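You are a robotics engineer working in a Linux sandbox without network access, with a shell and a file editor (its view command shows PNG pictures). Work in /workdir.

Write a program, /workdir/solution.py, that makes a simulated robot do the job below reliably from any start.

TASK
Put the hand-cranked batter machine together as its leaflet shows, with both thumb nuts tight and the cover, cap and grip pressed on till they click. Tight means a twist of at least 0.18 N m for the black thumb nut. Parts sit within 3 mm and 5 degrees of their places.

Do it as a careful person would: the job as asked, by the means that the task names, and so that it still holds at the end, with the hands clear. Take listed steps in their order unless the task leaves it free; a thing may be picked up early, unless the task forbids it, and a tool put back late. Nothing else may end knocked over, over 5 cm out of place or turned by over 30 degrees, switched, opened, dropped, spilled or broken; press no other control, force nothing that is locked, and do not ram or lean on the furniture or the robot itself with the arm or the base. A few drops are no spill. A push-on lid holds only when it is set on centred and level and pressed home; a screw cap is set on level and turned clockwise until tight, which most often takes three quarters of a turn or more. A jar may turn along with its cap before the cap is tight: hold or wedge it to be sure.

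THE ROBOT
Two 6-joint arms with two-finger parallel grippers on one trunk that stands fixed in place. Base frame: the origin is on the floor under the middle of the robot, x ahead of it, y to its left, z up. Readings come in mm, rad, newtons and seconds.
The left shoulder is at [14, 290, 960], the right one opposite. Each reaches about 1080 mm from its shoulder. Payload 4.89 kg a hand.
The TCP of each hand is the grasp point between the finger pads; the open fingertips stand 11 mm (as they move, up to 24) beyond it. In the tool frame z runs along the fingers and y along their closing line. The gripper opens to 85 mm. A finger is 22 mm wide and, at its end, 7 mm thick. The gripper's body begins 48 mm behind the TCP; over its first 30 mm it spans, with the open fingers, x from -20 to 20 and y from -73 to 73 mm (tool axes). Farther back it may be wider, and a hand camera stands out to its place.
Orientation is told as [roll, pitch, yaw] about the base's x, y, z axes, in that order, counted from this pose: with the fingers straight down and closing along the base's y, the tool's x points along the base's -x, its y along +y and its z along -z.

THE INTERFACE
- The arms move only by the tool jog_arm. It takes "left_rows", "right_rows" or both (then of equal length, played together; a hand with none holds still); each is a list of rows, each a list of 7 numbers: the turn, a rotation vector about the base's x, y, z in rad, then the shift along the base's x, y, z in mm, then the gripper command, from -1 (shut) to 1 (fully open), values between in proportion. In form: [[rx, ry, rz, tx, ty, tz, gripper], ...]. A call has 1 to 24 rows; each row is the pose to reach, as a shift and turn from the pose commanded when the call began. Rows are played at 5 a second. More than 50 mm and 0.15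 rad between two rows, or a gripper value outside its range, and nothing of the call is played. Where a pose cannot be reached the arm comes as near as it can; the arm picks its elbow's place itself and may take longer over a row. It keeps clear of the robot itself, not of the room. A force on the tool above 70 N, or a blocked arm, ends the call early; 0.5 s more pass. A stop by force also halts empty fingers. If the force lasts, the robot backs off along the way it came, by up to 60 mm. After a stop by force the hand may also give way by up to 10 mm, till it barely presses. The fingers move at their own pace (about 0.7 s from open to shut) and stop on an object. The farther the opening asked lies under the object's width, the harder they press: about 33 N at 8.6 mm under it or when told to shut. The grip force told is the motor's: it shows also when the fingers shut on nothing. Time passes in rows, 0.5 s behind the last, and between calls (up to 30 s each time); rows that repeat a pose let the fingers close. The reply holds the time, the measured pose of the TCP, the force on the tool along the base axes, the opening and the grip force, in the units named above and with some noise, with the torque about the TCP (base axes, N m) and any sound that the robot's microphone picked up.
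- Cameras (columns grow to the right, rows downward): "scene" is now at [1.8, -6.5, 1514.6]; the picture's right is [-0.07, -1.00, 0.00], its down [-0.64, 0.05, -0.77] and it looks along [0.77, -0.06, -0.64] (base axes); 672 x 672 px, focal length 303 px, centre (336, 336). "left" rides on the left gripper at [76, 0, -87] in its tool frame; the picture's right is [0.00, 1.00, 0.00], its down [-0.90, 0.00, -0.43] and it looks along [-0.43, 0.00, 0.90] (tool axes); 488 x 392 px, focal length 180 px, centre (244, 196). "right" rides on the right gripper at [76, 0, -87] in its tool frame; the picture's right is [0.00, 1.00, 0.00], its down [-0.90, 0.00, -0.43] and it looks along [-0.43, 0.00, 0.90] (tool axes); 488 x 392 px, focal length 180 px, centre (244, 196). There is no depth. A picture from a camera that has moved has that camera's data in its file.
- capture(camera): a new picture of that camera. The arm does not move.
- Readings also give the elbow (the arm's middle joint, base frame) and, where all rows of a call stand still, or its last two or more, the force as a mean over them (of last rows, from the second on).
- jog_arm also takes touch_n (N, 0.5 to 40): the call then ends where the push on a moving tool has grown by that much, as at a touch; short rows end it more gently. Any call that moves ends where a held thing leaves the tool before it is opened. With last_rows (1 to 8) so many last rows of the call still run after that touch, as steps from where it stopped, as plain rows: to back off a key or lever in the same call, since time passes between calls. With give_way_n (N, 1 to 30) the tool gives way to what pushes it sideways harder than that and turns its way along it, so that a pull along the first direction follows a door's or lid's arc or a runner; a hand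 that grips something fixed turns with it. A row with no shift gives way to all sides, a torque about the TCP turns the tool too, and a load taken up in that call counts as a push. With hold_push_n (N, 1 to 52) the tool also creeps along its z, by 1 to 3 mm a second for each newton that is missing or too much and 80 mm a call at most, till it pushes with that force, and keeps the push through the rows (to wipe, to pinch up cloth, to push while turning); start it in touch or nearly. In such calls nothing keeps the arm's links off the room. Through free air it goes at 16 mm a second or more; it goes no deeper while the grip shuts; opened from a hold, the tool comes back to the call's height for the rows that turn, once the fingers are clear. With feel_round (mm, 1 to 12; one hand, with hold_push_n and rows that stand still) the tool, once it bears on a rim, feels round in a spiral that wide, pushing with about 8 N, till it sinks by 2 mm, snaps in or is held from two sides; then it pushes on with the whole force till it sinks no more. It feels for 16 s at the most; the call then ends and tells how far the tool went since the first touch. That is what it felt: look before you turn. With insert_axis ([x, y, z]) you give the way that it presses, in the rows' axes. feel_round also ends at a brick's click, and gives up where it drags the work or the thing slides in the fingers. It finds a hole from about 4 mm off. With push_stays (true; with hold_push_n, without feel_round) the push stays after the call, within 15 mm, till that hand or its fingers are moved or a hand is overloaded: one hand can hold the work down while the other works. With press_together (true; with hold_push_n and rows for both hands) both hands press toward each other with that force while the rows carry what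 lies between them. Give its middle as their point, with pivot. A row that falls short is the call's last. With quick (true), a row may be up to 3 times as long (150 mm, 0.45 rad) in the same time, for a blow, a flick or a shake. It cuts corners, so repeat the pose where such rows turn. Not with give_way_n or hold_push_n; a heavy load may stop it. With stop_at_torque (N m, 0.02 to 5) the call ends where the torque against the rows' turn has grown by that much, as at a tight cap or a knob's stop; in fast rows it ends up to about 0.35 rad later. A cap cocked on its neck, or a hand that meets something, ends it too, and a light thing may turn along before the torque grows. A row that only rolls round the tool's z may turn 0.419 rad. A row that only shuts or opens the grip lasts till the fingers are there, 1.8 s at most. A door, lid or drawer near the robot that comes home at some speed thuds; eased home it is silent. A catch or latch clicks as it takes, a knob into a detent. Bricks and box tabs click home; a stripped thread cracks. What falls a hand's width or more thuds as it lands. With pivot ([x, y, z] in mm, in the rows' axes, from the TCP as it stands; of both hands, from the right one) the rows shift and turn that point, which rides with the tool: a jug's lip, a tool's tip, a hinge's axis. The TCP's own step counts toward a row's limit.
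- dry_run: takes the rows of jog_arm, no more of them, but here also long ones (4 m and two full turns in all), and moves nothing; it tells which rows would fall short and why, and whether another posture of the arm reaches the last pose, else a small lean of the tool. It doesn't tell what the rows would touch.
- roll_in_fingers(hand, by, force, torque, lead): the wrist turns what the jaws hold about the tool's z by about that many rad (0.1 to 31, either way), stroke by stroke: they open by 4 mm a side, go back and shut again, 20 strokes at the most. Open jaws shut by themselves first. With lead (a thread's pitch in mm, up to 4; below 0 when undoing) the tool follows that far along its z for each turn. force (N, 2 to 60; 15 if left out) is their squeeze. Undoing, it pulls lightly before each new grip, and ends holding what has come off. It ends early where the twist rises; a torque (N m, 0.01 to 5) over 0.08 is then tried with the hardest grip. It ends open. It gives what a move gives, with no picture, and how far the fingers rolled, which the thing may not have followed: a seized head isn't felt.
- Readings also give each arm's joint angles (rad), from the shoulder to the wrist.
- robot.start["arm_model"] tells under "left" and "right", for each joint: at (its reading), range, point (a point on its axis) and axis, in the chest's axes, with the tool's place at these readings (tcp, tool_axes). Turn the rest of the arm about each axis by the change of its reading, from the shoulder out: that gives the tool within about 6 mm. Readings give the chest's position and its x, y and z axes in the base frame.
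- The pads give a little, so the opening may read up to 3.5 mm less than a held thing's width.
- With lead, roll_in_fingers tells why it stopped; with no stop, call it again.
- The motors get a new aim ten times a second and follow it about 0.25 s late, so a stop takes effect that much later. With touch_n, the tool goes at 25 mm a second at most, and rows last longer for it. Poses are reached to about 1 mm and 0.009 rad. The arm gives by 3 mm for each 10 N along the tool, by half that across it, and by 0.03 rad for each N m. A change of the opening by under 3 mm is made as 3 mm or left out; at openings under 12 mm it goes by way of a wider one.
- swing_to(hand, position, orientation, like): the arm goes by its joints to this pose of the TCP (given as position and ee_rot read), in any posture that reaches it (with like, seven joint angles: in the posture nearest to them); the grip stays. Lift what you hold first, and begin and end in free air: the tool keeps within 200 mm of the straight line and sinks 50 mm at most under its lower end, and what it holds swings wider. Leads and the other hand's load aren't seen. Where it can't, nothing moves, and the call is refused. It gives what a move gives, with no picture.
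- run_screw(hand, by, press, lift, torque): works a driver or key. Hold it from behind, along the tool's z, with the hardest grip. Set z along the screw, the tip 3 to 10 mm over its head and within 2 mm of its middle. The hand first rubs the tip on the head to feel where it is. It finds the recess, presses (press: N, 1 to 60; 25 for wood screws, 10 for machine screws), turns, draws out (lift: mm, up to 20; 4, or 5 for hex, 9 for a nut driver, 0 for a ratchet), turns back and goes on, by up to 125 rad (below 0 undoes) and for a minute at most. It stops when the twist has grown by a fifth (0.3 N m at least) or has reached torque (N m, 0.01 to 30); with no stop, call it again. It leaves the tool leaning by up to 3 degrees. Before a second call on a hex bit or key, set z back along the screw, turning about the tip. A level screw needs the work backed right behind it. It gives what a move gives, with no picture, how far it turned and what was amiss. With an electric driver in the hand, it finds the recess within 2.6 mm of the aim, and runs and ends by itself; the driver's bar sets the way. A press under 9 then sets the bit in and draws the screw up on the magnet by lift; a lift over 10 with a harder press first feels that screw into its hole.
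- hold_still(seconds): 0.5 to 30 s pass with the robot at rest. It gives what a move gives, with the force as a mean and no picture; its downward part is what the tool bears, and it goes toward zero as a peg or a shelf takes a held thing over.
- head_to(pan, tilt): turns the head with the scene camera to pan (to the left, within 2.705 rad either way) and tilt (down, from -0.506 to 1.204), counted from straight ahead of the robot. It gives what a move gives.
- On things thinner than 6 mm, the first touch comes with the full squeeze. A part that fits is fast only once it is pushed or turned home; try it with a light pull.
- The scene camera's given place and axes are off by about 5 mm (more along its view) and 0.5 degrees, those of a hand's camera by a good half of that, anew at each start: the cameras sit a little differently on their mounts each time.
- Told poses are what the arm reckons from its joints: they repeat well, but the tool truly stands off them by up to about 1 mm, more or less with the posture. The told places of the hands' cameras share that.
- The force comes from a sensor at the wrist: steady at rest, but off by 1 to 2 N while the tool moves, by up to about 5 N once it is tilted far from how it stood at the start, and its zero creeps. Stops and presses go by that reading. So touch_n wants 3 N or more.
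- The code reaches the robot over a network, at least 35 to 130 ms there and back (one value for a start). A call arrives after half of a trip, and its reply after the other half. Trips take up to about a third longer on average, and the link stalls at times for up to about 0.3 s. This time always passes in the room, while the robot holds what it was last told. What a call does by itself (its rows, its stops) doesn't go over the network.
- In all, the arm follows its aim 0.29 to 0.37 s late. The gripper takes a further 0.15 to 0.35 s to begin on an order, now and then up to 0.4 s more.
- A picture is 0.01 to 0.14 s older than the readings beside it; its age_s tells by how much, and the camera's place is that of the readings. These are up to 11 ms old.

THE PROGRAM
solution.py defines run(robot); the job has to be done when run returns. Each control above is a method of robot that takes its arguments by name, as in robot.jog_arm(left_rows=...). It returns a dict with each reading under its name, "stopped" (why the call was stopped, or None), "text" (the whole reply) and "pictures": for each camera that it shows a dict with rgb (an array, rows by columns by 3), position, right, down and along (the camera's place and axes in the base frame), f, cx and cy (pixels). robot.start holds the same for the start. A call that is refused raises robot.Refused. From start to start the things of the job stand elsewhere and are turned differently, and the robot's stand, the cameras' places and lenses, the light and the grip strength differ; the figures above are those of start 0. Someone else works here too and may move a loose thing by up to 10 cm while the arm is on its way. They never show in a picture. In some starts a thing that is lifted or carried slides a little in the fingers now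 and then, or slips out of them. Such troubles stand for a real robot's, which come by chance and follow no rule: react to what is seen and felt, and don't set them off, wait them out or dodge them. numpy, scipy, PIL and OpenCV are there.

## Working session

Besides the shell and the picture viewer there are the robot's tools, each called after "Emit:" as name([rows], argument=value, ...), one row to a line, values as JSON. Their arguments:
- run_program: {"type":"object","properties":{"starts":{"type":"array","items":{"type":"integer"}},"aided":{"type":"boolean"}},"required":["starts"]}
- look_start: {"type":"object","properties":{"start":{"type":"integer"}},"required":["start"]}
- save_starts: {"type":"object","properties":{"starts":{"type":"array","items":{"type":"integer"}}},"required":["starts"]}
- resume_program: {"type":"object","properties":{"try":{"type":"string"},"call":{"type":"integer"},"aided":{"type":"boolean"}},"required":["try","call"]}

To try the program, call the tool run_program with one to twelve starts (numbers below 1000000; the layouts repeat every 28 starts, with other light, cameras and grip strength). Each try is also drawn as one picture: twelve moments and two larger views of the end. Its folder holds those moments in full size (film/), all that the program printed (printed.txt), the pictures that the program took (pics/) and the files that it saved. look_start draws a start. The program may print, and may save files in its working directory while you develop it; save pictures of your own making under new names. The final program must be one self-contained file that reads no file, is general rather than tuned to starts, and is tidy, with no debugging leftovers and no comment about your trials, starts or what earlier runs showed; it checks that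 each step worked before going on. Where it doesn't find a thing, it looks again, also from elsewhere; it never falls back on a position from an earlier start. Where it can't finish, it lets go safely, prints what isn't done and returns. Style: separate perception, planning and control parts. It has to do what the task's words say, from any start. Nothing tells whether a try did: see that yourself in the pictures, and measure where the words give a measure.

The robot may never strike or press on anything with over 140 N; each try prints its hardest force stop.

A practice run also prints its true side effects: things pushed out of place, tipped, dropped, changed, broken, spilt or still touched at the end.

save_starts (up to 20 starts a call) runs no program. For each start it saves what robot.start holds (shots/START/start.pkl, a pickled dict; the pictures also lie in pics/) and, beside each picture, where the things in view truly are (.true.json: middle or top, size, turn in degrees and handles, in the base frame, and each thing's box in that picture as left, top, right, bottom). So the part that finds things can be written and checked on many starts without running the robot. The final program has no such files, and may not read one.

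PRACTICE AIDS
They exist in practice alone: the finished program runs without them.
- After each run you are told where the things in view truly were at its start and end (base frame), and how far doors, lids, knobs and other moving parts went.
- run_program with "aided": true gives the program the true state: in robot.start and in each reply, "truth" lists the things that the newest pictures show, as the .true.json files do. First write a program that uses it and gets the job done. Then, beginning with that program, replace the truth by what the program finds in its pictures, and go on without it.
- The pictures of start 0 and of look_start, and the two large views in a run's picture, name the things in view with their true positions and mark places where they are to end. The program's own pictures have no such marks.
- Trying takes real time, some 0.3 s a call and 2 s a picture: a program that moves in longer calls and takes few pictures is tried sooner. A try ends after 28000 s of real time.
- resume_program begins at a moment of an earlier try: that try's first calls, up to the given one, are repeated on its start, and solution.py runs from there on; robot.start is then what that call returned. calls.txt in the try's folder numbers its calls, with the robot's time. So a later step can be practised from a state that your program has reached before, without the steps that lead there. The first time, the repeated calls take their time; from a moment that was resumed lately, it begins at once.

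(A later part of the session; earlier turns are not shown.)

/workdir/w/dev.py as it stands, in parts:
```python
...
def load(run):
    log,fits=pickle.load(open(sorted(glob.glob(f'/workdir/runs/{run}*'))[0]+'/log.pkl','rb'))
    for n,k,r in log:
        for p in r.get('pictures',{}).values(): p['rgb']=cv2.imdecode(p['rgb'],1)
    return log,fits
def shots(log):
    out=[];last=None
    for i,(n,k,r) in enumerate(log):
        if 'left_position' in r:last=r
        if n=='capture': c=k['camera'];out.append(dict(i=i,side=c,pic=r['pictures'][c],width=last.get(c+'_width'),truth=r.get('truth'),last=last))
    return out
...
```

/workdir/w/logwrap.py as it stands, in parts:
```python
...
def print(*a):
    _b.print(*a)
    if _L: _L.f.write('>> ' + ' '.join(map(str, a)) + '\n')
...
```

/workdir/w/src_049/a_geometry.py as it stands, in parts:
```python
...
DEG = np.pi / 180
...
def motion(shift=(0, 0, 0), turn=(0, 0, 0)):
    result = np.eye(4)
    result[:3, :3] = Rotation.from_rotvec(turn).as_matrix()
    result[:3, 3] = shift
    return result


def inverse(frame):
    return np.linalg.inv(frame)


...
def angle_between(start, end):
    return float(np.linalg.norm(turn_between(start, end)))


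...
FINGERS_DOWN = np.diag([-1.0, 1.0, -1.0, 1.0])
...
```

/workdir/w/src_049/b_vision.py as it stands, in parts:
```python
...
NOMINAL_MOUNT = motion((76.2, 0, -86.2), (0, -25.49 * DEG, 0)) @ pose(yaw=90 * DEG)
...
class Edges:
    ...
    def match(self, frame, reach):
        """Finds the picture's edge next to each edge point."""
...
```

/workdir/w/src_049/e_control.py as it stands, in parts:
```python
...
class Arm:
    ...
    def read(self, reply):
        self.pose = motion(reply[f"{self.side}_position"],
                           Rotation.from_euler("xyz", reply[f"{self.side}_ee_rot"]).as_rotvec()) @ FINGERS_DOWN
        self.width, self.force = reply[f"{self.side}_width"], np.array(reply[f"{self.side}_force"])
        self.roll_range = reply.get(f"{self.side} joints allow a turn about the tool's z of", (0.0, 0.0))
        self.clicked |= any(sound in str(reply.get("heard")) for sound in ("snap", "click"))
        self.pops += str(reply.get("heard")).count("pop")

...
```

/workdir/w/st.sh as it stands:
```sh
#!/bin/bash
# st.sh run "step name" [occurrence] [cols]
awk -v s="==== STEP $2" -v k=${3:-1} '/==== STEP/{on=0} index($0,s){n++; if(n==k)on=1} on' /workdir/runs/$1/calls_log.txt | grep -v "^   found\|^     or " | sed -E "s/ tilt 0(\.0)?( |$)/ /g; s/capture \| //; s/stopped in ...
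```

```bash
cd /workdir && grep -A1 "carried nut 813.5 55.3" runs/049_start323/calls_log.txt; python - <<'E'
import re,glob,collections
rows=collections.defaultdict(list)
for f in sorted(glob.glob('runs/04[3-9]_*/calls_log.txt')+glob.glob('runs/039_*/calls_log.txt')):
    L=open(f).read().split('\n')
    for i,l in enumerate(L):
        m=re.match(r'\s+carried (.+?) \d.* n (\d+) from (-?\d+) to (-?\d+)',l)
        if m:
            m2=re.match(r'\s+or .* n (\d+) from (-?\d+) to (-?\d+)',L[i+1])
            if m2:
                rows[m.group(1)].append((int(m.group(4))-int(m.group(3)), int(m2.group(3))-int(m2.group(2)), f.split('/')[1], i))
for k,v in rows.items():
    lead=10 if k=='beater' else 22
    print(k,len(v),'slid',sum(a>8 for a,b,_,_ in v),'tipped',[(b,r[-3:]) for a,b,r,_ in v if b>lead][:20])
E
```

```text
   carried nut 813.5 55.3 906.6 yaw -18.9 tilt 0.3 -> 814.1 55.2 905.8 yaw -18.8 tilt 0.3 n 97 from 77 to 78
     or nut 813.5 55.3 906.6 yaw -18.9 tilt 0.3 -> 815.0 55.0 904.1 yaw -18.9 tilt 4.5 n 97 from 77 to 82
bowl 76 slid 2 tipped []
bridge 70 slid 11 tipped [(75, '301'), (43, '313'), (40, '313')]
nut 67 slid 1 tipped [(34, '318')]
large gear 64 slid 4 tipped []
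cover 36 slid 21 tipped [(67, '314')]
crank 54 slid 1 tipped [(66, '301'), (25, '303'), (33, '316'), (31, '314'), (38, '321'), (44, '327')]
grip 49 slid 2 tipped []
beater 223 slid 32 tipped [(16, '301'), (88, '313'), (11, '313'), (50, '313'), (47, '313'), (25, '313'), (29, '313'), (23, '313'), (53, '313'), (33, '313'), (56, '313'), (62, '313'), (31, '313'), (45, '313'), (14, '314'), (22, '314'), (11, '314'), (16, '314'), (11, '315'), (21, '316')]
small gear 100 slid 3 tipped []
cap 27 slid 0 tipped []
```

```bash
cd /workdir && bash w/st.sh 049_start323 "right thumb nut" 3 220 | tail -22; cat w/x_drop4.py | head -70
```

```text
#263 l1 p 520.1,400,1030 r 0.004 F 0.7,-0.1,0.1 Tz-0.02 w85.1 
#264 l13 p 800.3,20.3,1029.9 r 0.004 F 0.3,0.3,-0.4 Tz-0.01 w85.1 
#265 TRUE 812,55 z881 yaw -92 | TRUE 751,221 z739 yaw -30 tilt 90
#266 l6 p 780.4,199.9,1030.2 r 0.004 F 0.8,-0.3,-0.7 Tz0 w85.1 
#267 TRUE 812,55 z881 yaw -92 | TRUE 751,221 z739 yaw -30 tilt 90
 machine 0.69 805.4 -48.3 864.0 yaw -93.8 
#268 l7 p 828.3,221.6,809.6 r 0.004 F 0.6,0.1,-0.2 Tz0 w85.1 
#269 TRUE 812,55 z881 yaw -92 | TRUE 751,221 z739 yaw -30 tilt 90
 recognise fallen nut 756.2 228.9 753.7 yaw 62.0 tilt 90.0 -> ('fallen nut', '757.0 228.3 753.7 yaw 58.6 tilt 90.0')
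 plan fallen nut ('left', 51.5) 748.0 212.1 768.2 yaw 61.2 tilt 38.0 room 58 cost 5.9 set 752.3 232.6 758.5 yaw 60.0 tilt 52.0
#270 l1 p 828.2,221.5,809.8 r 0.004 F 0.8,0,0.1 Tz-0.01 w85.1 
#271 l1 p 828.2,221.5,809.8 r 0.004 F 0.9,-0.3,0.1 Tz-0.02 w52.1 
#272 l11 p 748.2,212.1,813.9 r -0.002,-0.667,1.064 F -0.5,1.5,-0.6 Tz-0.13 w52.1 
#273 TRUE 812,55 z881 yaw -92 | TRUE 751,221 z739 yaw -30 tilt 90
 sight nut 755.3 229.1 753.7 yaw 59.5 tilt 90.0 q 0.99 moved 1.9
#274 l1 p 745.6,213.2,803.5 r -0.002,-0.667,1.056 F -1.2,0.6,-0.2 Tz-0.14 w52.1 
#275 l8 touch_=8.0 p 746.6,213.2,768.2 r -0.002,-0.667,1.056 F -1.2,0.3,-0.5 Tz-0.14 w52.1 
#276 l1 p 746.6,213.2,768.2 r -0.002,-0.667,1.056 F -1.3,0.6,-0.4 Tz-0.13 w27.7 
#277 TRUE 812,55 z881 yaw -92 | TRUE 751,221 z738 yaw -30 tilt 90
 gripped nut 753.6 226.6 753.7 yaw 49.9 tilt 90.2 q 0.71 nominal 756.6 232.0 753.7 yaw 49.9 tilt 90.2
#278 l3 touch_=12.0 p 746.4,213.4,783.3 r -0.002,-0.665,1.056 F -0.6,0.6,-1.5 Tz-0.11 w27.7 
>> right thumb nut: the hand can't set it in as it is held

_line_up=Assembly.line_up
_seen=set();_rng=None
def _dropping_line_up(self,arm,step):
    global _rng
    if _rng is None: _rng=np.random.default_rng(int(abs(arm.robot.start['pictures']['scene']['position'][0])*1000) if 'pictures' in arm.robot.start and 'scene' in arm.robot.start['pictures'] else 0)
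    if step.name not in _seen:
        _seen.add(step.name)
        if _rng.random()<{'bowl':.2,'bridge':.25,'nut':.5,'beater':.9,'small gear':.4,'large gear':.5,'cover':.6,'crank':1,'cap':1,'grip':1}[step.kind]:
            T=Terrain(self.bench.others(arm.part))
            route=T.route(arm.hand(),arm.aim,plan_look(T,arm.hand(),step.kind,arm.hold,self.setting(arm,self.goals(step))))
            rows=[];play=arm.play;arm.play=lambda poses,**o:rows.extend(poses);arm.move(*route,step=30.0);arm.play=play
            k=int(_rng.integers(0,2 if step.kind=='beater' else 5));rows=rows[:k+3];arm.part=None
            g=[2*w/85-1 for w in (arm.opening,arm.width+3)];arm.opening=arm.width+3
            arm.jog([np.r_[turn_between(arm.aim,p),(p-arm.aim)[:3,3],g[i>=k]].tolist() for i,p in enumerate(rows)],rows[-1])
            raise Mishap('TEST DROP %d'%k)
    return _line_up(self,arm,step)
Assembly.line_up=_dropping_line_up

def _build_on(self):
    self.survey(list(self.bench.parts))
    for step in STEPS:
        if step.base not in self.done: continue
        try: self.do(step)
        except Mishap as m:
            print('GIVEN UP',m)
            self.free_hands()
            for p in self.bench.loose(step.kind):
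                if p.handled: _lost.append(p)
        for arm in self.arms.values(): self.press_again(arm)
_lost=[];_loose=Bench.loose
Bench.loose=lambda self,kind:[p for p in _loose(self,kind) if p not in _lost]
Assembly.build=_build_on
def print(*a):
    if a[0].startswith(('GIVEN','Not','The','CRASH','Stopped')): _b.print(*a)
    if _L: _L.f.write('>> ' + ' '.join(map(str, a)) + '\n')
```

```bash
cd /workdir && sed -n 1,150p src/b_vision.py; grep -n "def find_mount" -A45 src/b_vision.py
```

```text
# ======================================================================================
# Perception: pictures, the hand cameras' mounts, and shapes fitted to the edges seen
# ======================================================================================

# How each surface differs from the table in brightness (where that is sure), redness and yellowness.
TINTS = {"table": (0, 0, 0), "steel": (0, 0, 0), "bevel": (0, 0, 0), "mirror": (0, 0, 0), "black": (-1, 0, 0),
         "white": (0.8, 0, 0), "green": (0, -0.29, 0), "red": (0, 0.6, 0.3), "gold": (0, 0.15, 0.42),
         "wood": (0, 0.3, 0.38), "brown": (0, 0.29, 0.29), "cream": (0, 0.05, 0.17), "clear": (0, -0.06, -0.09)}

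# Each colour's brightness, with redness and yellowness as shares of it; and how far these may stray.
HUES = {"green": ((0.58, -0.45, -0.1), (0.5, 0.25, 0.3)), "red": ((0.45, 1.1, 0.6), (0.5, 0.55, 0.4)),
        "gold": ((0.6, 0.26, 0.7), (0.6, 0.2, 0.27)), "wood": ((0.6, 0.3, 0.44), (0.5, 0.15, 0.2)),
        "brown": ((0.45, 0.47, 0.46), (0.45, 0.2, 0.2)), "black": ((0.2, 0, 0), (0.28, 0.25, 0.25)),
        "clear": ((0.88, -0.07, -0.1), (0.6, 0.08, 0.08)), "cream": ((0.7, 0.07, 0.2), (0.6, 0.14, 0.14)),
        "steel": ((0.85, 0, -0.02), (0.9, 0.12, 0.12))}

NOMINAL_MOUNT = motion((76.2, 0, -86.2), (0, -25.49 * DEG, 0)) @ pose(yaw=90 * DEG)

# Straight edges in the outline of one half of the open gripper: both ends, in the tool frame.
GRIPPER_EDGES = np.array([
    [11.94, -72.01, -54.07, 11.94, -73.69, -40.79], [7.28, -65.75, -32.58, 7.28, -60.81, -30.78],
    [7.14, -55.73, -21.45, 7.14, -55.65, -3.65], [10.73, -49.18, 1.59, 10.73, -49.15, 7.57],
    [11.02, -48.00, 8.02, 11.02, -42.56, 7.72], [7.36, -42.50, 11.30, -4.66, -42.50, 11.31],
    [-10.64, -42.50, 7.39, -10.67, -42.50, -23.98], [16.75, -30.78, -46.82, 16.75, -21.06, -58.17],
    [10.74, -14.79, -48.14, 10.73, -8.21, -48.14], [11.57, -7.14, -48.77, 8.46, -0.84, -48.77],
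    [22.69, -36.43, -57.86, 22.69, -27.84, -67.28], [-12.14, -58.65, -56.70, -12.14, -60.56, -40.72],
]).reshape(-1, 2, 3)


def sample(image, pixels):
    """The image's values at an array of (column, row) places, of shape (a, b, 2)."""
    return cv2.remap(image, pixels.astype(np.float32), None, cv2.INTER_LINEAR, borderMode=cv2.BORDER_REPLICATE)


class View:
    """A picture with its camera's pose, as channels of brightness, redness and yellowness."""

    def __init__(self, picture, mount=None, width=None):
        self.f = picture["f"]
        self.centre = np.array([picture["cx"], picture["cy"]]) - 0.5
        self.camera = np.eye(4)
        self.camera[:3] = np.c_[picture["right"], picture["down"], picture["along"], picture["position"]]
        rgb = np.asarray(picture["rgb"], np.float32)
        self.free = np.ones(rgb.shape[:2], np.uint8)
        if mount is not None:
            self.tool = self.camera @ inverse(NOMINAL_MOUNT)
            self.camera = self.tool @ mount
            self.mask_gripper(width)
        self.free = cv2.erode(self.free, np.ones((5, 5), np.uint8), borderValue=0)
        self.rgb = rgb / self.white(rgb)
        mix = np.float32([[1 / 3, 1, 0.5], [1 / 3, -1, 0.5], [1 / 3, 0, -1]])
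        self.channels = self.rgb @ mix
        self.slopes = [ndimage.gaussian_filter(self.channels, (0.8, 0.8, 0), order=order)
                       for order in ((0, 1, 0), (1, 0, 0))]

    def mask_gripper(self, width):
        for half, corners in hand_links(width):
            points = [(x, *corner) for corner in corners for x in (half, -half)]
            pixels = np.round(self.project(carry(self.tool, points))).astype(np.int32)
            cv2.fillConvexPoly(self.free, cv2.convexHull(pixels), 0)

    def mask_part(self, part):
        for z, _, _, outlines in SHAPES[part.kind]:
            for line in outlines:
                pixels = self.project(carry(part.pose, np.c_[line, np.full(len(line), z)]))
                cv2.drawContours(self.free, [np.round(pixels).astype(np.int32)], 0, 0, cv2.FILLED)

    def white(self, rgb):
        """The colour of the grey table top: the usual one among the brighter pixels that fall on it."""
        rows, cols = np.multiply(np.nonzero(self.free[::4, ::4]), 4)
        places = self.on_plane(np.c_[cols, rows], TABLE)[:, :2]
        on_table = np.all((places > WORK_AREA[0] + 50) & (places < WORK_AREA[1] - 50), axis=1)
        pixels = cv2.blur(rgb, (5, 5))[rows, cols][on_table | (on_table.sum() < 200)] + 1
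        return np.median(pixels[pixels.min(1) >= np.percentile(pixels.min(1), 50)], axis=0)

    def likeness(self, colour, pixels):
        """How much the picture has this colour at these places, from 0 to 1."""
        hue = sample(self.channels, pixels)
        hue[..., 1:] /= np.maximum(hue[..., :1], 0.15)
        usual, stray = HUES[colour]
        return np.clip(1.5 - (((hue - usual) / stray) ** 2).sum(-1), 0, 1)

    def project(self, points):
        local = (points - self.camera[:3, 3]) @ self.camera[:3, :3]
        return local[..., :2] / np.maximum(local[..., 2:], 5.0) * self.f + self.centre

    def rays(self, pixels):
        flat = (np.asarray(pixels, float) - self.centre) / self.f
        return np.concatenate([flat, np.ones_like(flat[..., :1])], -1) @ self.camera[:3, :3].T

    def on_plane(self, pixels, height, frame=np.eye(4)):
        """Where these pixels' rays reach a height of the frame, in that frame."""
        eye = carry(inverse(frame), self.camera[:3, 3])
        rays = self.rays(pixels) @ frame[:3, :3]
        return eye + rays * ((height - eye[2]) / np.minimum(rays[..., 2], -1e-3))[..., None]

    def shows(self, pixels):
        limit = np.array(self.free.shape[::-1]) - 1
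        index = np.clip(np.round(pixels), 0, limit).astype(int)
        return self.free[index[..., 1], index[..., 0]] > 0


def peaks(profiles, offsets, pull=0.0):
    """The place and height of the best peak in each row; pull favours those near the middle."""
    inner = profiles[:, 1:-1]
    is_peak = (inner >= profiles[:, :-2]) & (inner > profiles[:, 2:]) & (inner > 0)
    best = np.argmax(is_peak * inner / (1 + pull * offsets[1:-1] ** 2), axis=1)
    rows = np.arange(len(best))
    before, top, after = (profiles[rows, best + k] for k in range(3))
    fraction = np.clip(0.5 * (before - after) / np.minimum(before - 2 * top + after, -1e-9), -1, 1)
    return offsets[best + 1] + fraction * (offsets[1] - offsets[0]), top * is_peak[rows, best]


def robust_solve(misses, weights, spread, softness, start):
    """The parameters, each held near zero by its spread, that make the misses (pixels) least."""
    scaled = start / spread
    for _ in range(6):
        now = misses(scaled * spread)
        slopes = np.array([misses((scaled + 1e-3 * e) * spread) - now for e in np.eye(len(spread))]) / 1e-3
        trust = weights / (1 + (now / softness) ** 2)
        scaled = scaled - np.linalg.solve((slopes * trust) @ slopes.T + np.eye(len(spread)),
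                                          slopes @ (trust * now) + scaled)
    return scaled * spread


def find_mount(picture):
    """The camera's true pose in the tool frame, from the open gripper's outline; and its support."""
    view = View(picture)
    view.camera = NOMINAL_MOUNT
    bright = np.asarray(picture["rgb"], np.float32).max(2)
    edges = np.r_[GRIPPER_EDGES, GRIPPER_EDGES[:, ::-1] * [1, -1, 1]]
    along = np.repeat(edges[:, 1] - edges[:, 0], 10, axis=0)
    points = np.repeat(edges[:, 0], 10, axis=0) + along * np.tile(np.linspace(0.05, 0.95, 10), len(edges))[:, None]
    tangents = unit(view.project(points + 0.01 * along) - view.project(points))
    normals = tangents[:, ::-1] * [1, -1]

    shifts = np.array(list(itertools.product(np.arange(-12, 12.1, 1.5), repeat=3)))
    pixels = view.project(points - shifts[:, None])
    contrast = sample(bright, pixels + 3 * normals) - sample(bright, pixels - 3 * normals)
    error = np.r_[shifts[np.argmax(np.clip(contrast, 0, 60).sum(1))], np.zeros(4)]

    def outline(values):
        view.camera = motion(NOMINAL_MOUNT[:3, 3] + values[:3], values[3:6])
        view.camera[:3, :3] = view.camera[:3, :3] @ NOMINAL_MOUNT[:3, :3]
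        return view.project(points) + values[6] * normals

    def misses(values):
        return ((outline(values) - seen) * normals).sum(1)

    for reach in (5, 3, 3):
126:def find_mount(picture):
127-    """The camera's true pose in the tool frame, from the open gripper's outline; and its support."""
128-    view = View(picture)
129-    view.camera = NOMINAL_MOUNT
130-    bright = np.asarray(picture["rgb"], np.float32).max(2)
131-    edges = np.r_[GRIPPER_EDGES, GRIPPER_EDGES[:, ::-1] * [1, -1, 1]]
132-    along = np.repeat(edges[:, 1] - edges[:, 0], 10, axis=0)
133-    points = np.repeat(edges[:, 0], 10, axis=0) + along * np.tile(np.linspace(0.05, 0.95, 10), len(edges))[:, None]
134-    tangents = unit(view.project(points + 0.01 * along) - view.project(points))
135-    normals = tangents[:, ::-1] * [1, -1]
136-
137-    shifts = np.array(list(itertools.product(np.arange(-12, 12.1, 1.5), repeat=3)))
138-    pixels = view.project(points - shifts[:, None])
139-    contrast = sample(bright, pixels + 3 * normals) - sample(bright, pixels - 3 * normals)
140-    error = np.r_[shifts[np.argmax(np.clip(contrast, 0, 60).sum(1))], np.zeros(4)]
141-
142-    def outline(values):
143-        view.camera = motion(NOMINAL_MOUNT[:3, 3] + values[:3], values[3:6])
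144-        view.camera[:3, :3] = view.camera[:3, :3] @ NOMINAL_MOUNT[:3, :3]
145-        return view.project(points) + values[6] * normals
146-
147-    def misses(values):
148-        return ((outline(values) - seen) * normals).sum(1)
149-
150-    for reach in (5, 3, 3):
151-        offsets = np.arange(-reach, reach + 0.1, 0.25)
152-        lines = outline(error)[:, None] + normals[:, None] * offsets[:, None]
153-        profiles = sum(sample(bright, lines + k * tangents[:, None]) for k in (-0.7, 0, 0.7)) / 3
154-        found, strength = peaks(ndimage.gaussian_filter1d(profiles, 2.8, axis=1, order=1), offsets)
155-        seen = outline(error) + normals * found[:, None]
156-        error = robust_solve(misses, 10 * np.clip(strength / 5, 0, 1), np.array([5, 5, 5, 0.005, 0.005, 0.005, 0.3]),
157-                             reach / 12, error)
158-    support = np.mean((np.abs(misses(error)) < 0.4) & (strength > 1))
159-    return view.camera, support
160-
161-
162-class Edges:
163-    """The edges that a part would show in a view, with the other parts before and behind it."""
164-
165-    FINE = 3
166-
167-    def __init__(self, view, part, others=(), most=700):
168-        self.view = view
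169-        self.points, self.normals = np.zeros((0, 3)), np.zeros((0, 2))
170-        self.contrast, self.colours = np.zeros((0, 3)), np.zeros(0, str)
171-        own = view.project(part.corners())
```

```bash
cd /workdir && ls runs/049_start323 runs/049_start323/pics | head -20; cat w/dev.py | head -50; cat w/logwrap.py | head -70
```

```text
runs/049_start323:
calls.txt
calls_log.txt
film
film.png
log.pkl
pics
printed.txt
solution.py

runs/049_start323/pics:
000_left.json
000_left.png
000_right.json
000_right.png
000_scene.json
000_scene.png
004_right.json
004_right.png
006_right.json
import sys,glob,pickle,time,json,os
sys.path.insert(0,'/workdir/w')
from PIL import Image,ImageDraw
from vt import ld,tile
note=print
for _f in sorted(glob.glob('/workdir/src/[a-e]*.py')): exec(compile(open(_f).read(),_f,'exec'))
np.set_printoptions(precision=2,suppress=True,linewidth=170)
def overlay(view,part,others=(),size=480,label='',pad=8):
    e=Edges(view,part,others,most=3000);px=e.pixels(part.pose)
    if not len(px): px=np.array([[0,0],[487,391]])
    c=(px.min(0)+px.max(0))/2;h=(px.max(0)-px.min(0)).max()/2+pad;s=size/2/h
    M=np.array([[s,0,size/2-c[0]*s],[0,s,size/2-c[1]*s]])
    im=Image.fromarray(cv2.warpAffine((np.clip(view.rgb*.65,0,1)**.8*255).astype('u1'),M,(size,size),flags=cv2.INTER_CUBIC));d=ImageDraw.Draw(im)
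    for p,k in zip(px,e.contrast.any(1)):
        x,y=M@[*p,1];d.point((round(x),round(y)),fill=(0,255,255) if k else (255,0,255))
    d.text((2,2),label,fill=(255,255,0));return im
def fmt(T): return '%.2f %.2f %.2f yaw %.2f tilt %.2f'%(*T[:3,3],yaw_of(T)/DEG,tilt_of(T)/DEG)
def load(run):
    log,fits=pickle.load(open(sorted(glob.glob(f'/workdir/runs/{run}*'))[0]+'/log.pkl','rb'))
    for n,k,r in log:
        for p in r.get('pictures',{}).values(): p['rgb']=cv2.imdecode(p['rgb'],1)
    return log,fits
def shots(log):
    out=[];last=None
    for i,(n,k,r) in enumerate(log):
        if 'left_position' in r:last=r
        if n=='capture': c=k['camera'];out.append(dict(i=i,side=c,pic=r['pictures'][c],width=last.get(c+'_width'),truth=r.get('truth'),last=last))
    return out
KINDS={'batter machine stand':'stand','enamel batter bowl':'bowl','gear bridge':'bridge','paddle beater':'beater','small gear':'small gear','large gear':'large gear','crank arm':'crank','black thumb nut':'nut','gear cover':'cover','red hub cap':'cap','wooden crank grip':'grip','beater holder':'holder'}
def true_parts(things):
    out=[]
    for t in things:
        k=KINDS.get(t['name'])
        if not k:continue
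        T=pose(*t['centre'][:2],t['foot_top_z'][0]+(92 if k=='beater' else 0),t['yaw']*DEG)@pose(-25.5 if k=='crank' else 0)
        if not any(p.kind==k and distance(p.pose,T)<3 for p in out):out.append(Part(k,T))
    return out
def surveys(pat='runs/01[34]_*'):
    for d in sorted(glob.glob(pat)):
        S=shots(load(d[5:])[0]);things=sum((s['truth'] for s in S),[])
        M={s['side']:find_mount(s['pic'])[0] for s in S[:2]}
        yield d[9:],[View(s['pic'],M[s['side']],85) for s in S],true_parts(things),things
def moment(run,n,_c={}):
    """view, parts, arm state at capture n"""
    if run not in _c:_c[run]=load(run)
    log,fits=_c[run];S=dict(f for f in fits if not isinstance(f[0],tuple))[n];name,kw,r=log[n];side=kw['camera'];a=S['arms'][side]
    v=View(r['pictures'][side],max(a['mounts'],key=lambda m:m[1])[0],a['width'])
    return v,[Part(k,T) for k,T,b in S['parts']],a

# ---- development wrapper
import pickle as _pk, builtins as _b, traceback as _tb, time as _time, base64 as _b64
_NAMES={'stand':'machine stand','bowl':'batter bowl','bridge':'gear bridge','beater':'paddle beater','small gear':'small gear','large gear':'large gear','crank':'crank arm','nut':'black thumb nut','cover':'gear cover','cap':'hub cap','grip':'crank grip'}
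def _l(v): return ','.join('%g'%round(x,3) for x in v)
class _Log:
    def __init__(s, robot):
        s._r = robot; s.start = robot.start; s.Refused = robot.Refused; s.log = [('start', {}, robot.start)]; s.last = robot.start; s.kind='stand'
        s.f = open('calls_log.txt', 'w')
    def __getattr__(s, name):
        def call(**kw):
            try: r = getattr(s._r, name)(**kw)
            except s.Refused as e:
                print('REFUSED', name, e); raise
            s.log.append((name, kw, r)); n=len(s.log)-1+_BASE
            if 'left_position' in r:
                s.last = r
                h = kw.get('hand') or ('left' if 'left_rows' in kw else 'right')
                rows = kw.get(h + '_rows', [[0] * 7])
                ex = {k[:40]: (('touch' if 'changed by as much' in v else v[:130]) if isinstance(v, str) else v) for k, v in r.items() if v and not k.startswith(('stopped in', 'left_', 'right_', 'left joints', 'right joints', 'chest', 'head', 'text', 'truth', 'time_s', 'pictures'))}
                line = '#%d %.0fs %s n%d %s p %s r %s F %s T %s w%.1f %s' % (n, r['time_s'], h[0], len(rows), ' '.join('%s=%s'%(k[:6],v) for k, v in kw.items() if not k.endswith('t_rows') and k != 'hand'), _l(r[h + '_position']), _l(r[h + '_ee_rot']), _l(r[h + '_force']), _l(r[h + '_wrist_torque']), r[h + '_width'], ex or '')
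            else:
                line = '#%d %s' % (n, name) + ''.join(' | TRUE %s z%g yaw %g tilt %g'%(_l(t['centre'][:2]),t['foot_top_z'][0],t['yaw'],t['tilt']) for t in r.get('truth',[]) if _NAMES[s.kind] in t['name'])
                if _A: _FITS.append((len(s.log)-1,_state(_A)))
            s.f.write(line + '\n'); s.f.flush()
            return r
        return call
_run = run
_L = _A = None
_FITS = []
_BASE = 0
_RESUME = None
def _state(A):
    P=A.bench.parts;ix=lambda p:None if p is None else P.index(p)
    return dict(parts=[(p.kind,p.pose,ix(p.base)) for p in P],handled=[p.handled for p in P],machine=[ix(p) for p in A.bench.machine],done={k:ix(p) for k,p in A.done.items()},arms={s:dict(mounts=list(a.mounts),opening=a.opening,hold=a.hold,part=ix(a.part),width=a.width) for s,a in A.arms.items()})
def _restore(A,S):
    P=[Part(k,T) for k,T,b in S['parts']]
    for p,(k,T,b) in zip(P,S['parts']): p.base=None if b is None else P[b]
    for p,h in zip(P,S.get('handled',[])): p.handled=h
    A.bench.parts=P;A.bench.leaflet=P[0];A.bench.machine=[P[i] for i in S['machine']];A.done={k:P[i] for k,i in S['done'].items()};A.unsure=True
    for s,a in A.arms.items(): a.mounts=S['arms'][s]['mounts'];a.opening=S['arms'][s]['opening']
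def print(*a):
    _b.print(*a)
    if _L: _L.f.write('>> ' + ' '.join(map(str, a)) + '\n')
def note(*a):
    global _A
    if a[0]=='step':
        _L.kind=a[1];_A=a[3];a=('==== STEP',a[2]);_FITS.append((('step',a[1],len(_L.log)-1+_BASE),_state(_A)))
    line='   ' + ' '.join(map(str, a)) + '\n'
    if line!=_L.__dict__.get('line'): _L.f.write(line)
    _L.line=line
def fmt(T): return '%.1f %.1f %.1f yaw %.1f tilt %.1f' % (*T[:3, 3], yaw_of(T) / DEG, tilt_of(T) / DEG)
def _resumed(self):
    _restore(self,_pk.loads(_b64.b64decode(_RESUME)))
    for step in STEPS:
        if step.name not in self.done: self.do(step)
    for arm in self.arms.values(): self.press_again(arm)
def run(robot):
    global _L
    _L = _Log(robot); t = _time.time()
    if _RESUME: Assembly.build=_resumed
    try: _run(_L)
    except Exception: note(_tb.format_exc()); print('CRASH', _tb.format_exc().splitlines()[-1])
    finally:
        import resource; note('real time %.0f cpu %.0f rss %d' % (_time.time() - t, _time.process_time(), resource.getrusage(0).ru_maxrss//1024))
        for n, k, r in _L.log:
            for p in r.get('pictures', {}).values(): p['rgb'] = cv2.imencode('.png', np.asarray(p['rgb']))[1]
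        _pk.dump((_L.log, _FITS), open('log.pkl', 'wb')); _L.f.close()
```

```bash
cd /workdir && cat > w/t50.py <<'E'
exec(open('w/dev.py').read())
def toolof(r,s): return motion(r[f"{s}_position"],Rotation.from_euler("xyz", r[f"{s}_ee_rot"]).as_rotvec()) @ FINGERS_DOWN
for d in sorted(glob.glob('runs/04[3-9]_*')+glob.glob('runs/039_*')):
    try: log,fits=pickle.load(open(d+'/log.pkl','rb'))
    except Exception as e: continue
    r=log[0][2];out=[]
    for s in ('left','right'):
        if s not in r.get('pictures',{}): continue
        p=r['pictures'][s];C=np.eye(4);C[:3]=np.c_[p['right'],p['down'],p['along'],p['position']]
        M=inverse(toolof(r,s))@C
        S=[f for f in fits if not isinstance(f[0],tuple)][-1][1]
        m=max(S['arms'][s]['mounts'],key=lambda m:m[1])
        out.append('%s told %s ang %.2f found %s'%(s[0],(M-NOMINAL_MOUNT)[:3,3].round(1),angle_between(M,NOMINAL_MOUNT)/DEG,(m[0]-NOMINAL_MOUNT)[:3,3].round(1)))
    print(d[5:],*out)
E
python w/t50.py
```

```text
044_start300 l told [ 0.4  0.  -0. ] ang 0.05 found [ 0.2 -1.3 -3.5] r told [ 0.5 -0.4  0.2] ang 0.04 found [-0.8  1.9  0.2]
044_start301 l told [ 0.4 -0.4  0.2] ang 0.07 found [-3.4  0.9  5.6] r told [ 0.1 -0.3 -0. ] ang 0.14 found [-1.1 -3.9 -4.4]
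044_start302 l told [-0.2 -0.2  0.2] ang 0.06 found [-2.2 -0.6  1.1] r told [-0.3 -0.1  0.5] ang 0.07 found [ 0.  -1.1  0.3]
044_start303 l told [ 0.4  0.  -0. ] ang 0.04 found [-1.  -0.   3.7] r told [ 0.4 -0.3  0.3] ang 0.07 found [ 1.   0.2 -0.7]
044_start304 l told [-0.3  0.2 -0.2] ang 0.08 found [-1.7  2.   1.5] r told [-0.1  0.1  0.2] ang 0.03 found [ 2.3  1.6 -3. ]
044_start305 l told [ 0.2  0.5 -0. ] ang 0.03 found [ 1.2 -1.  -0.8] r told [0.4 0.  0. ] ang 0.11 found [-3.6  3.4  3.3]
044_start306 l told [ 0.  -0.5 -0.2] ang 0.07 found [0.7 1.1 4.9] r told [0.  0.1 0.3] ang 0.05 found [2.2 1.9 2.2]
044_start307 l told [ 0.1 -0.6 -0.2] ang 0.05 found [ 1.9  0.3 -4. ] r told [-0.2 -0.2  0. ] ang 0.14 found [ 1.1 -0.2  0.7]
044_start308 l told [-0.3 -0.3  0. ] ang 0.09 found [ 0.6 -2.2  1.2] r told [ 0.  -0.1  0.2] ang 0.15 found [-0.3 -0.9  1. ]
044_start309 l told [-0.1 -0.2  0.3] ang 0.10 found [-0.3 -2.6 -4.9] r told [-0.3  0.2  0.1] ang 0.03 found [-1.2 -2.6  1.5]
045_start310 l told [-0.2  0.1 -0.1] ang 0.13 found [-2.1  0.9 -2.9] r told [0.5 0.3 0.6] ang 0.07 found [-1.5 -3.1  3.8]
045_start311 l told [ 0.4 -0.2 -0.1] ang 0.12 found [1.3 1.1 4.4] r told [ 0.  -0.2  0. ] ang 0.04 found [-0.6 -2.1 -1.2]
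045_start312 l told [-0.4 -0.4  0.1] ang 0.11 found [-2.2  1.7  0.8] r told [-0.3  0.   0.4] ang 0.10 found [ 0.9  2.5 -1.2]
045_start313 l told [ 0.3 -0.2 -0.2] ang 0.06 found [ 1.8 -2.3  0.7] r told [-0.1 -0.6  0.5] ang 0.07 found [ 2.3 -0.3  3.2]
045_start314 l told [ 0.4  0.  -0.2] ang 0.06 found [-1.   3.8  1.2] r told [0.4 0.1 0. ] ang 0.16 found [ 1.2  2.  -3.5]
045_start315 l told [-0.3  0.1  0.2] ang 0.08 found [-1.8 -0.2 -0.2] r told [ 0.1 -0.   0.4] ang 0.16 found [-1.9 -0.5  0.4]
045_start316 l told [ 0.6 -0.1 -0. ] ang 0.22 found [-0.9  0.8 -4.1] r told [ 0.5 -0.3  0.2] ang 0.22 found [ 1.8  3.4 -4.7]
045_start317 l told [ 0.1  0.7 -0. ] ang 0.05 found [-2.4 -2.   1.2] r told [0.6 0.4 0.3] ang 0.10 found [-0.3  0.3 -2.6]
045_start318 l told [-0.1  0.5 -0.1] ang 0.15 found [-0.7  2.1 -1.5] r told [0.4 0.4 0.4] ang 0.13 found [-2.2 -0.8  5. ]
045_start319 l told [-0.3  0.3 -0.2] ang 0.09 found [ 1.4  1.9 -2.7] r told [-0.1 -0.2  0.2] ang 0.11 found [ 0.5  0.6 -0.8]
046_start311 l told [ 0.4 -0.2 -0.1] ang 0.12 found [1.5 1.1 4.3] r told [ 0.  -0.2  0. ] ang 0.04 found [-0.6 -2.  -1.1]
046_start313 l told [ 0.3 -0.2 -0.2] ang 0.06 found [ 1.8 -2.3  0.7] r told [-0.1 -0.6  0.5] ang 0.07 found [ 2.3 -0.3  3.2]
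046_start314 l told [ 0.4  0.  -0.2] ang 0.06 found [-1.   3.8  1.2] r told [0.4 0.1 0. ] ang 0.16 found [ 1.2  2.  -3.5]
046_start315 l told [-0.3  0.1  0.2] ang 0.08 found [-1.8 -0.2 -0.2] r told [ 0.1 -0.   0.4] ang 0.16 found [-1.9 -0.5  0.4]
046_start318 l told [-0.1  0.5 -0.1] ang 0.15 found [-0.5  2.2 -1.6] r told [0.4 0.4 0.4] ang 0.13 found [-2.2 -0.8  5. ]
046_start319 l told [-0.3  0.3 -0.2] ang 0.09 found [ 1.4  1.9 -2.7] r told [-0.1 -0.2  0.2] ang 0.11 found [ 0.5  0.6 -0.8]
046_start320 l told [-0.1 -0.1 -0.1] ang 0.05 found [ 1.1 -0.1  0.8] r told [-0.  -0.6  0.6] ang 0.07 found [ 1.8  0.  -3. ]
046_start321 l told [0.1 0.4 0.1] ang 0.04 found [-2.2  0.7  2.4] r told [0.5 0.6 0.2] ang 0.05 found [-5.6  2.7  3.8]
047_start315
048_start319
049_start320 l told [-0.1 -0.1 -0.1] ang 0.05 found [ 1.1 -0.1  0.8] r told [-0.  -0.6  0.6] ang 0.07 found [ 2.  0. -3.]
049_start322 l told [ 0.2 -0.1 -0.2] ang 0.09 found [ 0.1 -3.8 -1.5] r told [-0.1 -0.8  0.2] ang 0.13 found [-2.5  0.6 -0.9]
049_start323 l told [-0.9 -0.2  3.3] ang 0.11 found [ 5.6  1.9 -5.8] r told [ 0.8 -0.4  0.4] ang 0.10 found [ 0.6  0.8 -0.6]
049_start324 l told [-0.2  0.1  0.2] ang 0.07 found [-2.1  0.   1. ] r told [-0.2  0.4  0.2] ang 0.07 found [-0.9  1.   2.7]
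049_start325 l told [ 0.2 -0.7 -0. ] ang 0.08 found [ 1.7  1.1 -0.2] r told [-0.1 -0.3  0.2] ang 0.10 found [-0.7 -1.4  0.9]
049_start326 l told [ 0.3  0.  -0.2] ang 0.07 found [ 2.6  0.9 -3.9] r told [ 0.3 -0.3 -0. ] ang 0.07 found [ 1.4  1.1 -6.2]
049_start327 l told [ 0.3 -0.4  0.2] ang 0.10 found [ 0.9  0.5 -0.1] r told [-0.1 -0.3  0.4] ang 0.06 found [ 2.2 -2.3 -3. ]
049_start328 l told [-0.1 -0.3  0.2] ang 0.12 found [-3.7  2.9  3.8] r told [-0.3  0.   0.5] ang 0.08 found [ 2.7  0.1 -4.3]
```

```bash
cd /workdir && cat > w/t51.py <<'E'
exec(open('w/dev.py').read())
def toolof(r,s): return motion(r[f"{s}_position"],Rotation.from_euler("xyz", r[f"{s}_ee_rot"]).as_rotvec()) @ FINGERS_DOWN
allm=[];sd=[];early=[]
for d in sorted(glob.glob('runs/0[2-4]*_*')):
    try: log,fits=pickle.load(open(d+'/log.pkl','rb'))
    except Exception as e: continue
    E={'left':[],'right':[]}
    for s in shots(log):
        p=s['pic'];C=np.eye(4);C[:3]=np.c_[p['right'],p['down'],p['along'],p['position']]
        D=inverse(toolof(s['last'],s['side']))@C@inverse(NOMINAL_MOUNT)
        E[s['side']].append(np.r_[D[:3,3],Rotation.from_matrix(D[:3,:3]).as_rotvec()/DEG])
    for s,e in E.items():
        if len(e)<8: continue
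        m=np.median(e,0);allm.append(m);sd.append(np.std(e,0));early.append(np.median(e[:3],0)-m)
        if np.abs(m[:3]).max()>0.35 or np.abs(m[3:]).max()>0.1: print(d,s,len(e),m)
allm=np.array(allm);print(len(allm),'median',np.median(allm,0),'mad',1.48*np.median(np.abs(allm),0),'single',np.median(sd,0),'first3',np.std(early,0))
E
python w/t51.py; cat > w/t52.py <<'E'
exec(open('w/dev.py').read())
def toolof(r,s): return motion(r[f"{s}_position"],Rotation.from_euler("xyz", r[f"{s}_ee_rot"]).as_rotvec()) @ FINGERS_DOWN
n=0
for d in sorted(glob.glob('shots/*')):
    try: r=pickle.load(open(d+'/start.pkl','rb'))
    except Exception: continue
    for s in ('left','right'):
        p=r['pictures'][s];C=np.eye(4);C[:3]=np.c_[p['right'],p['down'],p['along'],p['position']]
        D=inverse(toolof(r,s))@C@inverse(NOMINAL_MOUNT);n+=1
        if np.abs(D[:3,3]).max()>0.8: print(d,s,D[:3,3])
print(n)
E
python w/t52.py; sed -n 1,75p src/a_geometry.py
```

```text
runs/020_start11 right 62 [ 0.41  0.06  0.06 -0.04  0.01 -0.02]
runs/020_start12 left 16 [ 0.57  0.04 -0.07  0.02  0.    0.05]
runs/020_start12 right 51 [ 0.53  0.04  0.23 -0.01  0.02  0.03]
runs/020_start13 right 58 [ 0.44  0.25  0.29 -0.01  0.08  0.01]
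runs/020_start14 right 57 [-0.11 -0.04  0.41 -0.04  0.02 -0.04]
runs/020_start16 right 72 [-0.07  0.07  0.48 -0.01  0.06  0.  ]
runs/020_start18 left 16 [ 0.11  0.37 -0.14 -0.01 -0.08 -0.03]
runs/020_start19 right 61 [-0.08 -0.37  0.27 -0.01 -0.04  0.02]
runs/020_start20 left 20 [ 0.48  0.21 -0.01 -0.03  0.   -0.04]
runs/020_start20 right 54 [ 0.3   0.34  0.36  0.    0.01 -0.04]
runs/020_start9 left 18 [ 0.45  0.14 -0.16 -0.06  0.06 -0.02]
runs/022_start20 left 36 [ 0.37  0.37  0.01 -0.01  0.01 -0.03]
runs/022_start20 right 51 [ 0.41  0.41  0.37  0.01 -0.02 -0.05]
runs/022_start22 right 54 [ 0.08  0.33  0.3   0.02  0.09 -0.1 ]
runs/022_start23 left 19 [ 0.03 -0.41  0.01  0.03  0.03  0.02]
runs/022_start23 right 53 [-0.03 -0.27  0.36  0.03  0.    0.01]
runs/022_start24 left 21 [ 0.21 -0.4  -0.11 -0.02  0.05  0.06]
runs/022_start25 left 16 [ 0.21 -0.51 -0.09  0.05  0.04  0.05]
runs/022_start25 right 51 [ 0.39 -0.38  0.3   0.02  0.04  0.04]
runs/022_start26 right 55 [ 0.36 -0.25  0.11  0.04 -0.    0.08]
runs/022_start27 left 18 [ 0.43 -0.29 -0.06  0.   -0.03  0.01]
runs/022_start27 right 54 [ 0.48 -0.04  0.24  0.02 -0.01  0.03]
runs/022_start28 left 16 [ 0.27 -0.54  0.05  0.04  0.02 -0.01]
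runs/022_start28 right 51 [ 0.5  -0.36  0.43 -0.02  0.06  0.03]
runs/022_start30 right 51 [ 1.22  0.26  0.66  0.01  0.01 -0.04]
runs/022_start31 right 51 [ 0.39 -0.06  0.2  -0.03 -0.01 -0.03]
runs/023_start33 right 46 [ 0.21  0.44  0.35  0.01  0.01 -0.02]
runs/023_start34 left 36 [ 0.6  -0.05 -0.02 -0.02  0.04 -0.04]
runs/023_start34 right 47 [ 0.52 -0.13  0.21 -0.04  0.03 -0.01]
runs/023_start38 right 45 [ 0.14  0.4   0.21  0.1  -0.01 -0.08]
runs/023_start40 left 46 [ 0.48 -0.25 -0.   -0.04  0.    0.03]
runs/023_start40 right 48 [ 0.26 -0.27  0.39 -0.05 -0.01  0.02]
runs/023_start41 left 38 [ 0.55 -0.34 -0.05  0.1   0.01  0.04]
runs/023_start41 right 44 [ 0.54 -0.41  0.41  0.11  0.04  0.04]
runs/025_start42 left 35 [ 0.52 -0.01 -0.02 -0.01  0.07 -0.06]
runs/025_start42 right 44 [ 0.52 -0.05  0.22 -0.02  0.05 -0.05]
runs/025_start43 right 12 [ 0.15  0.48  0.    0.01 -0.03 -0.07]
runs/025_start45 right 81 [ 0.08 -0.25  0.36  0.   -0.02 -0.03]
runs/025_start46 left 38 [ 0.06  0.38 -0.02  0.01  0.02 -0.02]
runs/025_start60 left 43 [ 0.35 -0.35 -0.1  -0.01 -0.04  0.  ]
runs/025_start60 right 98 [ 0.32 -0.4   0.37  0.03 -0.03 -0.01]
runs/025_start61 left 38 [-0.23  0.07  0.06  0.02  0.04 -0.11]
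runs/025_start61 right 29 [-0.14  0.38  0.5   0.03  0.05 -0.12]
runs/025_start62 left 34 [ 0.53  0.28 -0.01 -0.01  0.06 -0.03]
runs/025_start62 right 63 [ 0.59  0.16  0.34 -0.01  0.04 -0.03]
runs/025_start63 left 36 [ 0.4  -0.17 -0.06  0.   -0.03 -0.02]
runs/025_start63 right 20 [ 0.07 -0.38  0.29  0.01 -0.02 -0.05]
runs/027_start116 left 16 [ 0.2  -0.18 -0.11 -0.02  0.02 -0.1 ]
runs/027_start116 right 52 [ 0.21 -0.03  0.16 -0.03  0.   -0.12]
runs/027_start117 left 20 [ 0.39 -0.01 -0.1  -0.    0.04 -0.08]
runs/027_start117 right 65 [ 0.4  -0.02  0.08 -0.    0.03 -0.06]
runs/027_start118 left 18 [ 0.21  0.21 -0.17  0.05 -0.12  0.04]
runs/027_start118 right 56 [ 0.24  0.07  0.13  0.07 -0.1   0.03]
runs/027_start119 left 18 [ 0.38 -0.1  -0.06 -0.03 -0.03 -0.05]
runs/027_start119 right 55 [ 0.17 -0.2   0.36 -0.05 -0.01 -0.05]
runs/027_start121 left 16 [ 0.33 -0.26  0.02  0.07  0.04 -0.1 ]
runs/027_start121 right 51 [ 0.57 -0.19  0.38  0.03  0.07 -0.08]
runs/027_start124 left 21 [-0.02  0.47 -0.07 -0.   -0.02 -0.12]
runs/027_start124 right 46 [-0.11  0.37  0.26  0.01  0.01 -0.1 ]
runs/027_start125 left 20 [ 0.37 -0.08 -0.28  0.05 -0.02  0.02]
runs/027_start125 right 59 [0.44 0.02 0.15 0.05 0.05 0.01]
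runs/027_start126 left 16 [ 0.17  0.37 -0.03 -0.02 -0.04  0.  ]
runs/027_start127 left 19 [ 0.59  0.05 -0.    0.01  0.03 -0.11]
runs/027_start127 right 55 [ 0.53  0.3   0.36 -0.03  0.01 -0.12]
runs/029_start129 left 23 [ 1.19  0.18  0.39  0.05  0.07 -0.06]
runs/029_start130 left 16 [ 0.44  0.09 -0.02 -0.04 -0.01 -0.03]
runs/029_start131 left 16 [ 0.36 -0.16  0.03 -0.03  0.02  0.13]
runs/029_start131 right 51 [ 0.4   0.06  0.35 -0.02 -0.01  0.11]
runs/029_start132 right 51 [ 0.41 -0.13  0.22  0.   -0.01 -0.  ]
runs/029_start133 left 20 [ 0.54 -0.01 -0.14  0.07 -0.02  0.04]
runs/029_start133 right 60 [0.49 0.04 0.44 0.05 0.04 0.04]
runs/029_start137 left 16 [ 0.38  0.03 -0.03  0.03  0.03 -0.01]
runs/029_start137 right 51 [ 0.65  0.25  0.34 -0.04  0.03 -0.  ]
runs/029_start138 right 58 [-0.06 -0.35  0.33  0.02 -0.03  0.03]
runs/029_start140 right 51 [-0.06 -0.37  0.28  0.01 -0.01  0.  ]
runs/029_start141 right 53 [ 0.23  0.39  0.15 -0.01 -0.02 -0.05]
runs/029_start143 left 18 [ 0.32 -0.4  -0.03  0.02  0.04 -0.  ]
runs/029_start143 right 51 [ 0.42 -0.14  0.32 -0.01  0.02 -0.01]
runs/029_start151 left 16 [ 0.42 -0.35 -0.11 -0.02  0.06  0.07]
runs/029_start151 right 51 [ 0.41 -0.19  0.05 -0.05  0.02  0.06]
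runs/036_start215 left 12 [ 0.65  0.32  0.11  0.01  0.15 -0.03]
runs/036_start215 right 12 [ 0.77  0.18  0.38  0.01  0.12 -0.07]
runs/037_start215 right 47 [ 0.38  0.38  0.39 -0.05  0.08 -0.02]
runs/038_start215 right 20 [ 0.69  0.27  0.42 -0.05  0.08 -0.01]
runs/041_start224 left 12 [ 0.53  0.22 -0.2   0.03  0.04 -0.13]
runs/041_start224 right 30 [ 0.44  0.23  0.16  0.03  0.05 -0.15]
runs/044_start300 left 60 [ 0.48 -0.2  -0.03 -0.05  0.02  0.01]
runs/044_start300 right 114 [ 0.4  -0.2   0.31 -0.04 -0.    0.02]
runs/044_start303 right 99 [ 0.37 -0.07  0.05  0.   -0.01  0.03]
runs/045_start310 right 98 [ 0.29  0.3   0.47 -0.01  0.04  0.05]
runs/045_start311 left 66 [ 0.31 -0.11 -0.16  0.01 -0.02 -0.12]
runs/045_start311 right 151 [ 0.28 -0.13  0.15 -0.   -0.04 -0.11]
runs/045_start314 left 66 [ 0.48 -0.08 -0.12 -0.02  0.07  0.03]
runs/045_start316 left 85 [ 0.18  0.14 -0.31 -0.09 -0.14  0.06]
runs/045_start316 right 103 [ 0.18 -0.03  0.09 -0.07 -0.12  0.03]
runs/045_start317 left 77 [-0.03  0.4  -0.05 -0.   -0.03  0.01]
runs/045_start317 right 131 [ 0.29  0.4   0.3  -0.02 -0.03  0.01]
runs/045_start318 left 89 [-0.04  0.28  0.03 -0.04  0.05  0.12]
runs/045_start318 right 16 [ 0.16  0.42  0.41 -0.07 -0.01  0.09]
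runs/046_start311 left 101 [ 0.33 -0.13 -0.12 -0.   -0.04 -0.11]
runs/046_start311 right 172 [ 0.21 -0.08  0.15 -0.   -0.03 -0.12]
runs/046_start314 left 73 [ 0.49 -0.17 -0.17  0.03  0.07  0.04]
runs/046_start314 right 87 [ 0.48 -0.14  0.13 -0.    0.06  0.04]
runs/046_start318 left 73 [ 0.1   0.04 -0.07 -0.03  0.03  0.11]
runs/046_start318 right 96 [ 0.27  0.23  0.34 -0.03  0.05  0.11]
runs/046_start320 left 32 [-0.04 -0.42 -0.02 -0.01  0.    0.02]
runs/046_start321 right 92 [ 0.35  0.28  0.36  0.02  0.03 -0.04]
runs/049_start320 left 72 [-0.04 -0.35 -0.04 -0.01 -0.    0.04]
runs/049_start323 left 144 [-1.13  0.16  3.24 -0.06 -0.05 -0.05]
runs/049_start323 right 122 [ 0.42 -0.07  0.28 -0.06 -0.06 -0.06]
runs/049_start325 left 104 [ 0.01 -0.39 -0.26  0.02 -0.04  0.05]
runs/049_start328 left 63 [-0.03 -0.37 -0.05  0.   -0.04  0.02]
runs/049_start328 right 82 [-0.15 -0.37  0.31  0.05 -0.03  0.03]
220 median [ 0.19 -0.02  0.05 -0.    0.   -0.01] mad [0.32 0.31 0.22 0.03 0.04 0.06] single [0.25 0.24 0.19 0.05 0.04 0.04] first3 [0.15 0.17 0.13 0.03 0.03 0.03]
shots/1 right [ 0.8  -0.09  0.71]
shots/28 left [ 0.85 -0.5   0.04]
shots/28 right [ 0.46 -0.63  0.86]
shots/30 right [1.4  0.21 0.63]
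shots/41 left [ 0.99 -0.13  0.19]
96
"""Puts the hand-cranked batter machine together as its leaflet shows.

Lengths are in mm, angles in rad and forces in N. A pose is a 4 x 4 matrix in the base frame.
The parts of the file: geometry, perception, planning, control and the job itself.
"""
import functools
import itertools
from typing import NamedTuple

import cv2
import numpy as np
from scipy import ndimage
from scipy.spatial.transform import Rotation

# ======================================================================================
# Geometry: poses, and the shapes of the parts and of the hand
# ======================================================================================

DEG = np.pi / 180
UP = np.array([0.0, 0.0, 1.0])


def pose(x=0.0, y=0.0, z=0.0, yaw=0.0):
    c, s = np.cos(yaw), np.sin(yaw)
    return np.array([[c, -s, 0, x], [s, c, 0, y], [0, 0, 1, z], [0, 0, 0, 1.0]])


def motion(shift=(0, 0, 0), turn=(0, 0, 0)):
    result = np.eye(4)
    result[:3, :3] = Rotation.from_rotvec(turn).as_matrix()
    result[:3, 3] = shift
    return result


def inverse(frame):
    return np.linalg.inv(frame)


def carry(frame, points):
    return np.asarray(points, float) @ frame[:3, :3].T + frame[:3, 3]


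def raised(frame, height):
    return pose(z=height) @ frame


def at_height(frame, height):
    return raised(frame, height - frame[2, 3])


def swung(frame, centre, angle):
    """The frame turned about the vertical through the centre's origin."""
    return motion(centre[:3, 3], angle * UP) @ motion(-centre[:3, 3]) @ frame


def turn_between(start, end):
    return Rotation.from_matrix(end[:3, :3] @ start[:3, :3].T).as_rotvec()


def angle_between(start, end):
    return float(np.linalg.norm(turn_between(start, end)))


def between(start, end, share):
    frame = motion(turn=share * turn_between(start, end)) @ start
    frame[:3, 3] = start[:3, 3] + share * (end - start)[:3, 3]
    return frame


def distance(first, second):
    return float(np.linalg.norm(first[:3, 3] - second[:3, 3]))


def yaw_of(frame):
    return float(np.arctan2(frame[1, 0], frame[0, 0]))
```

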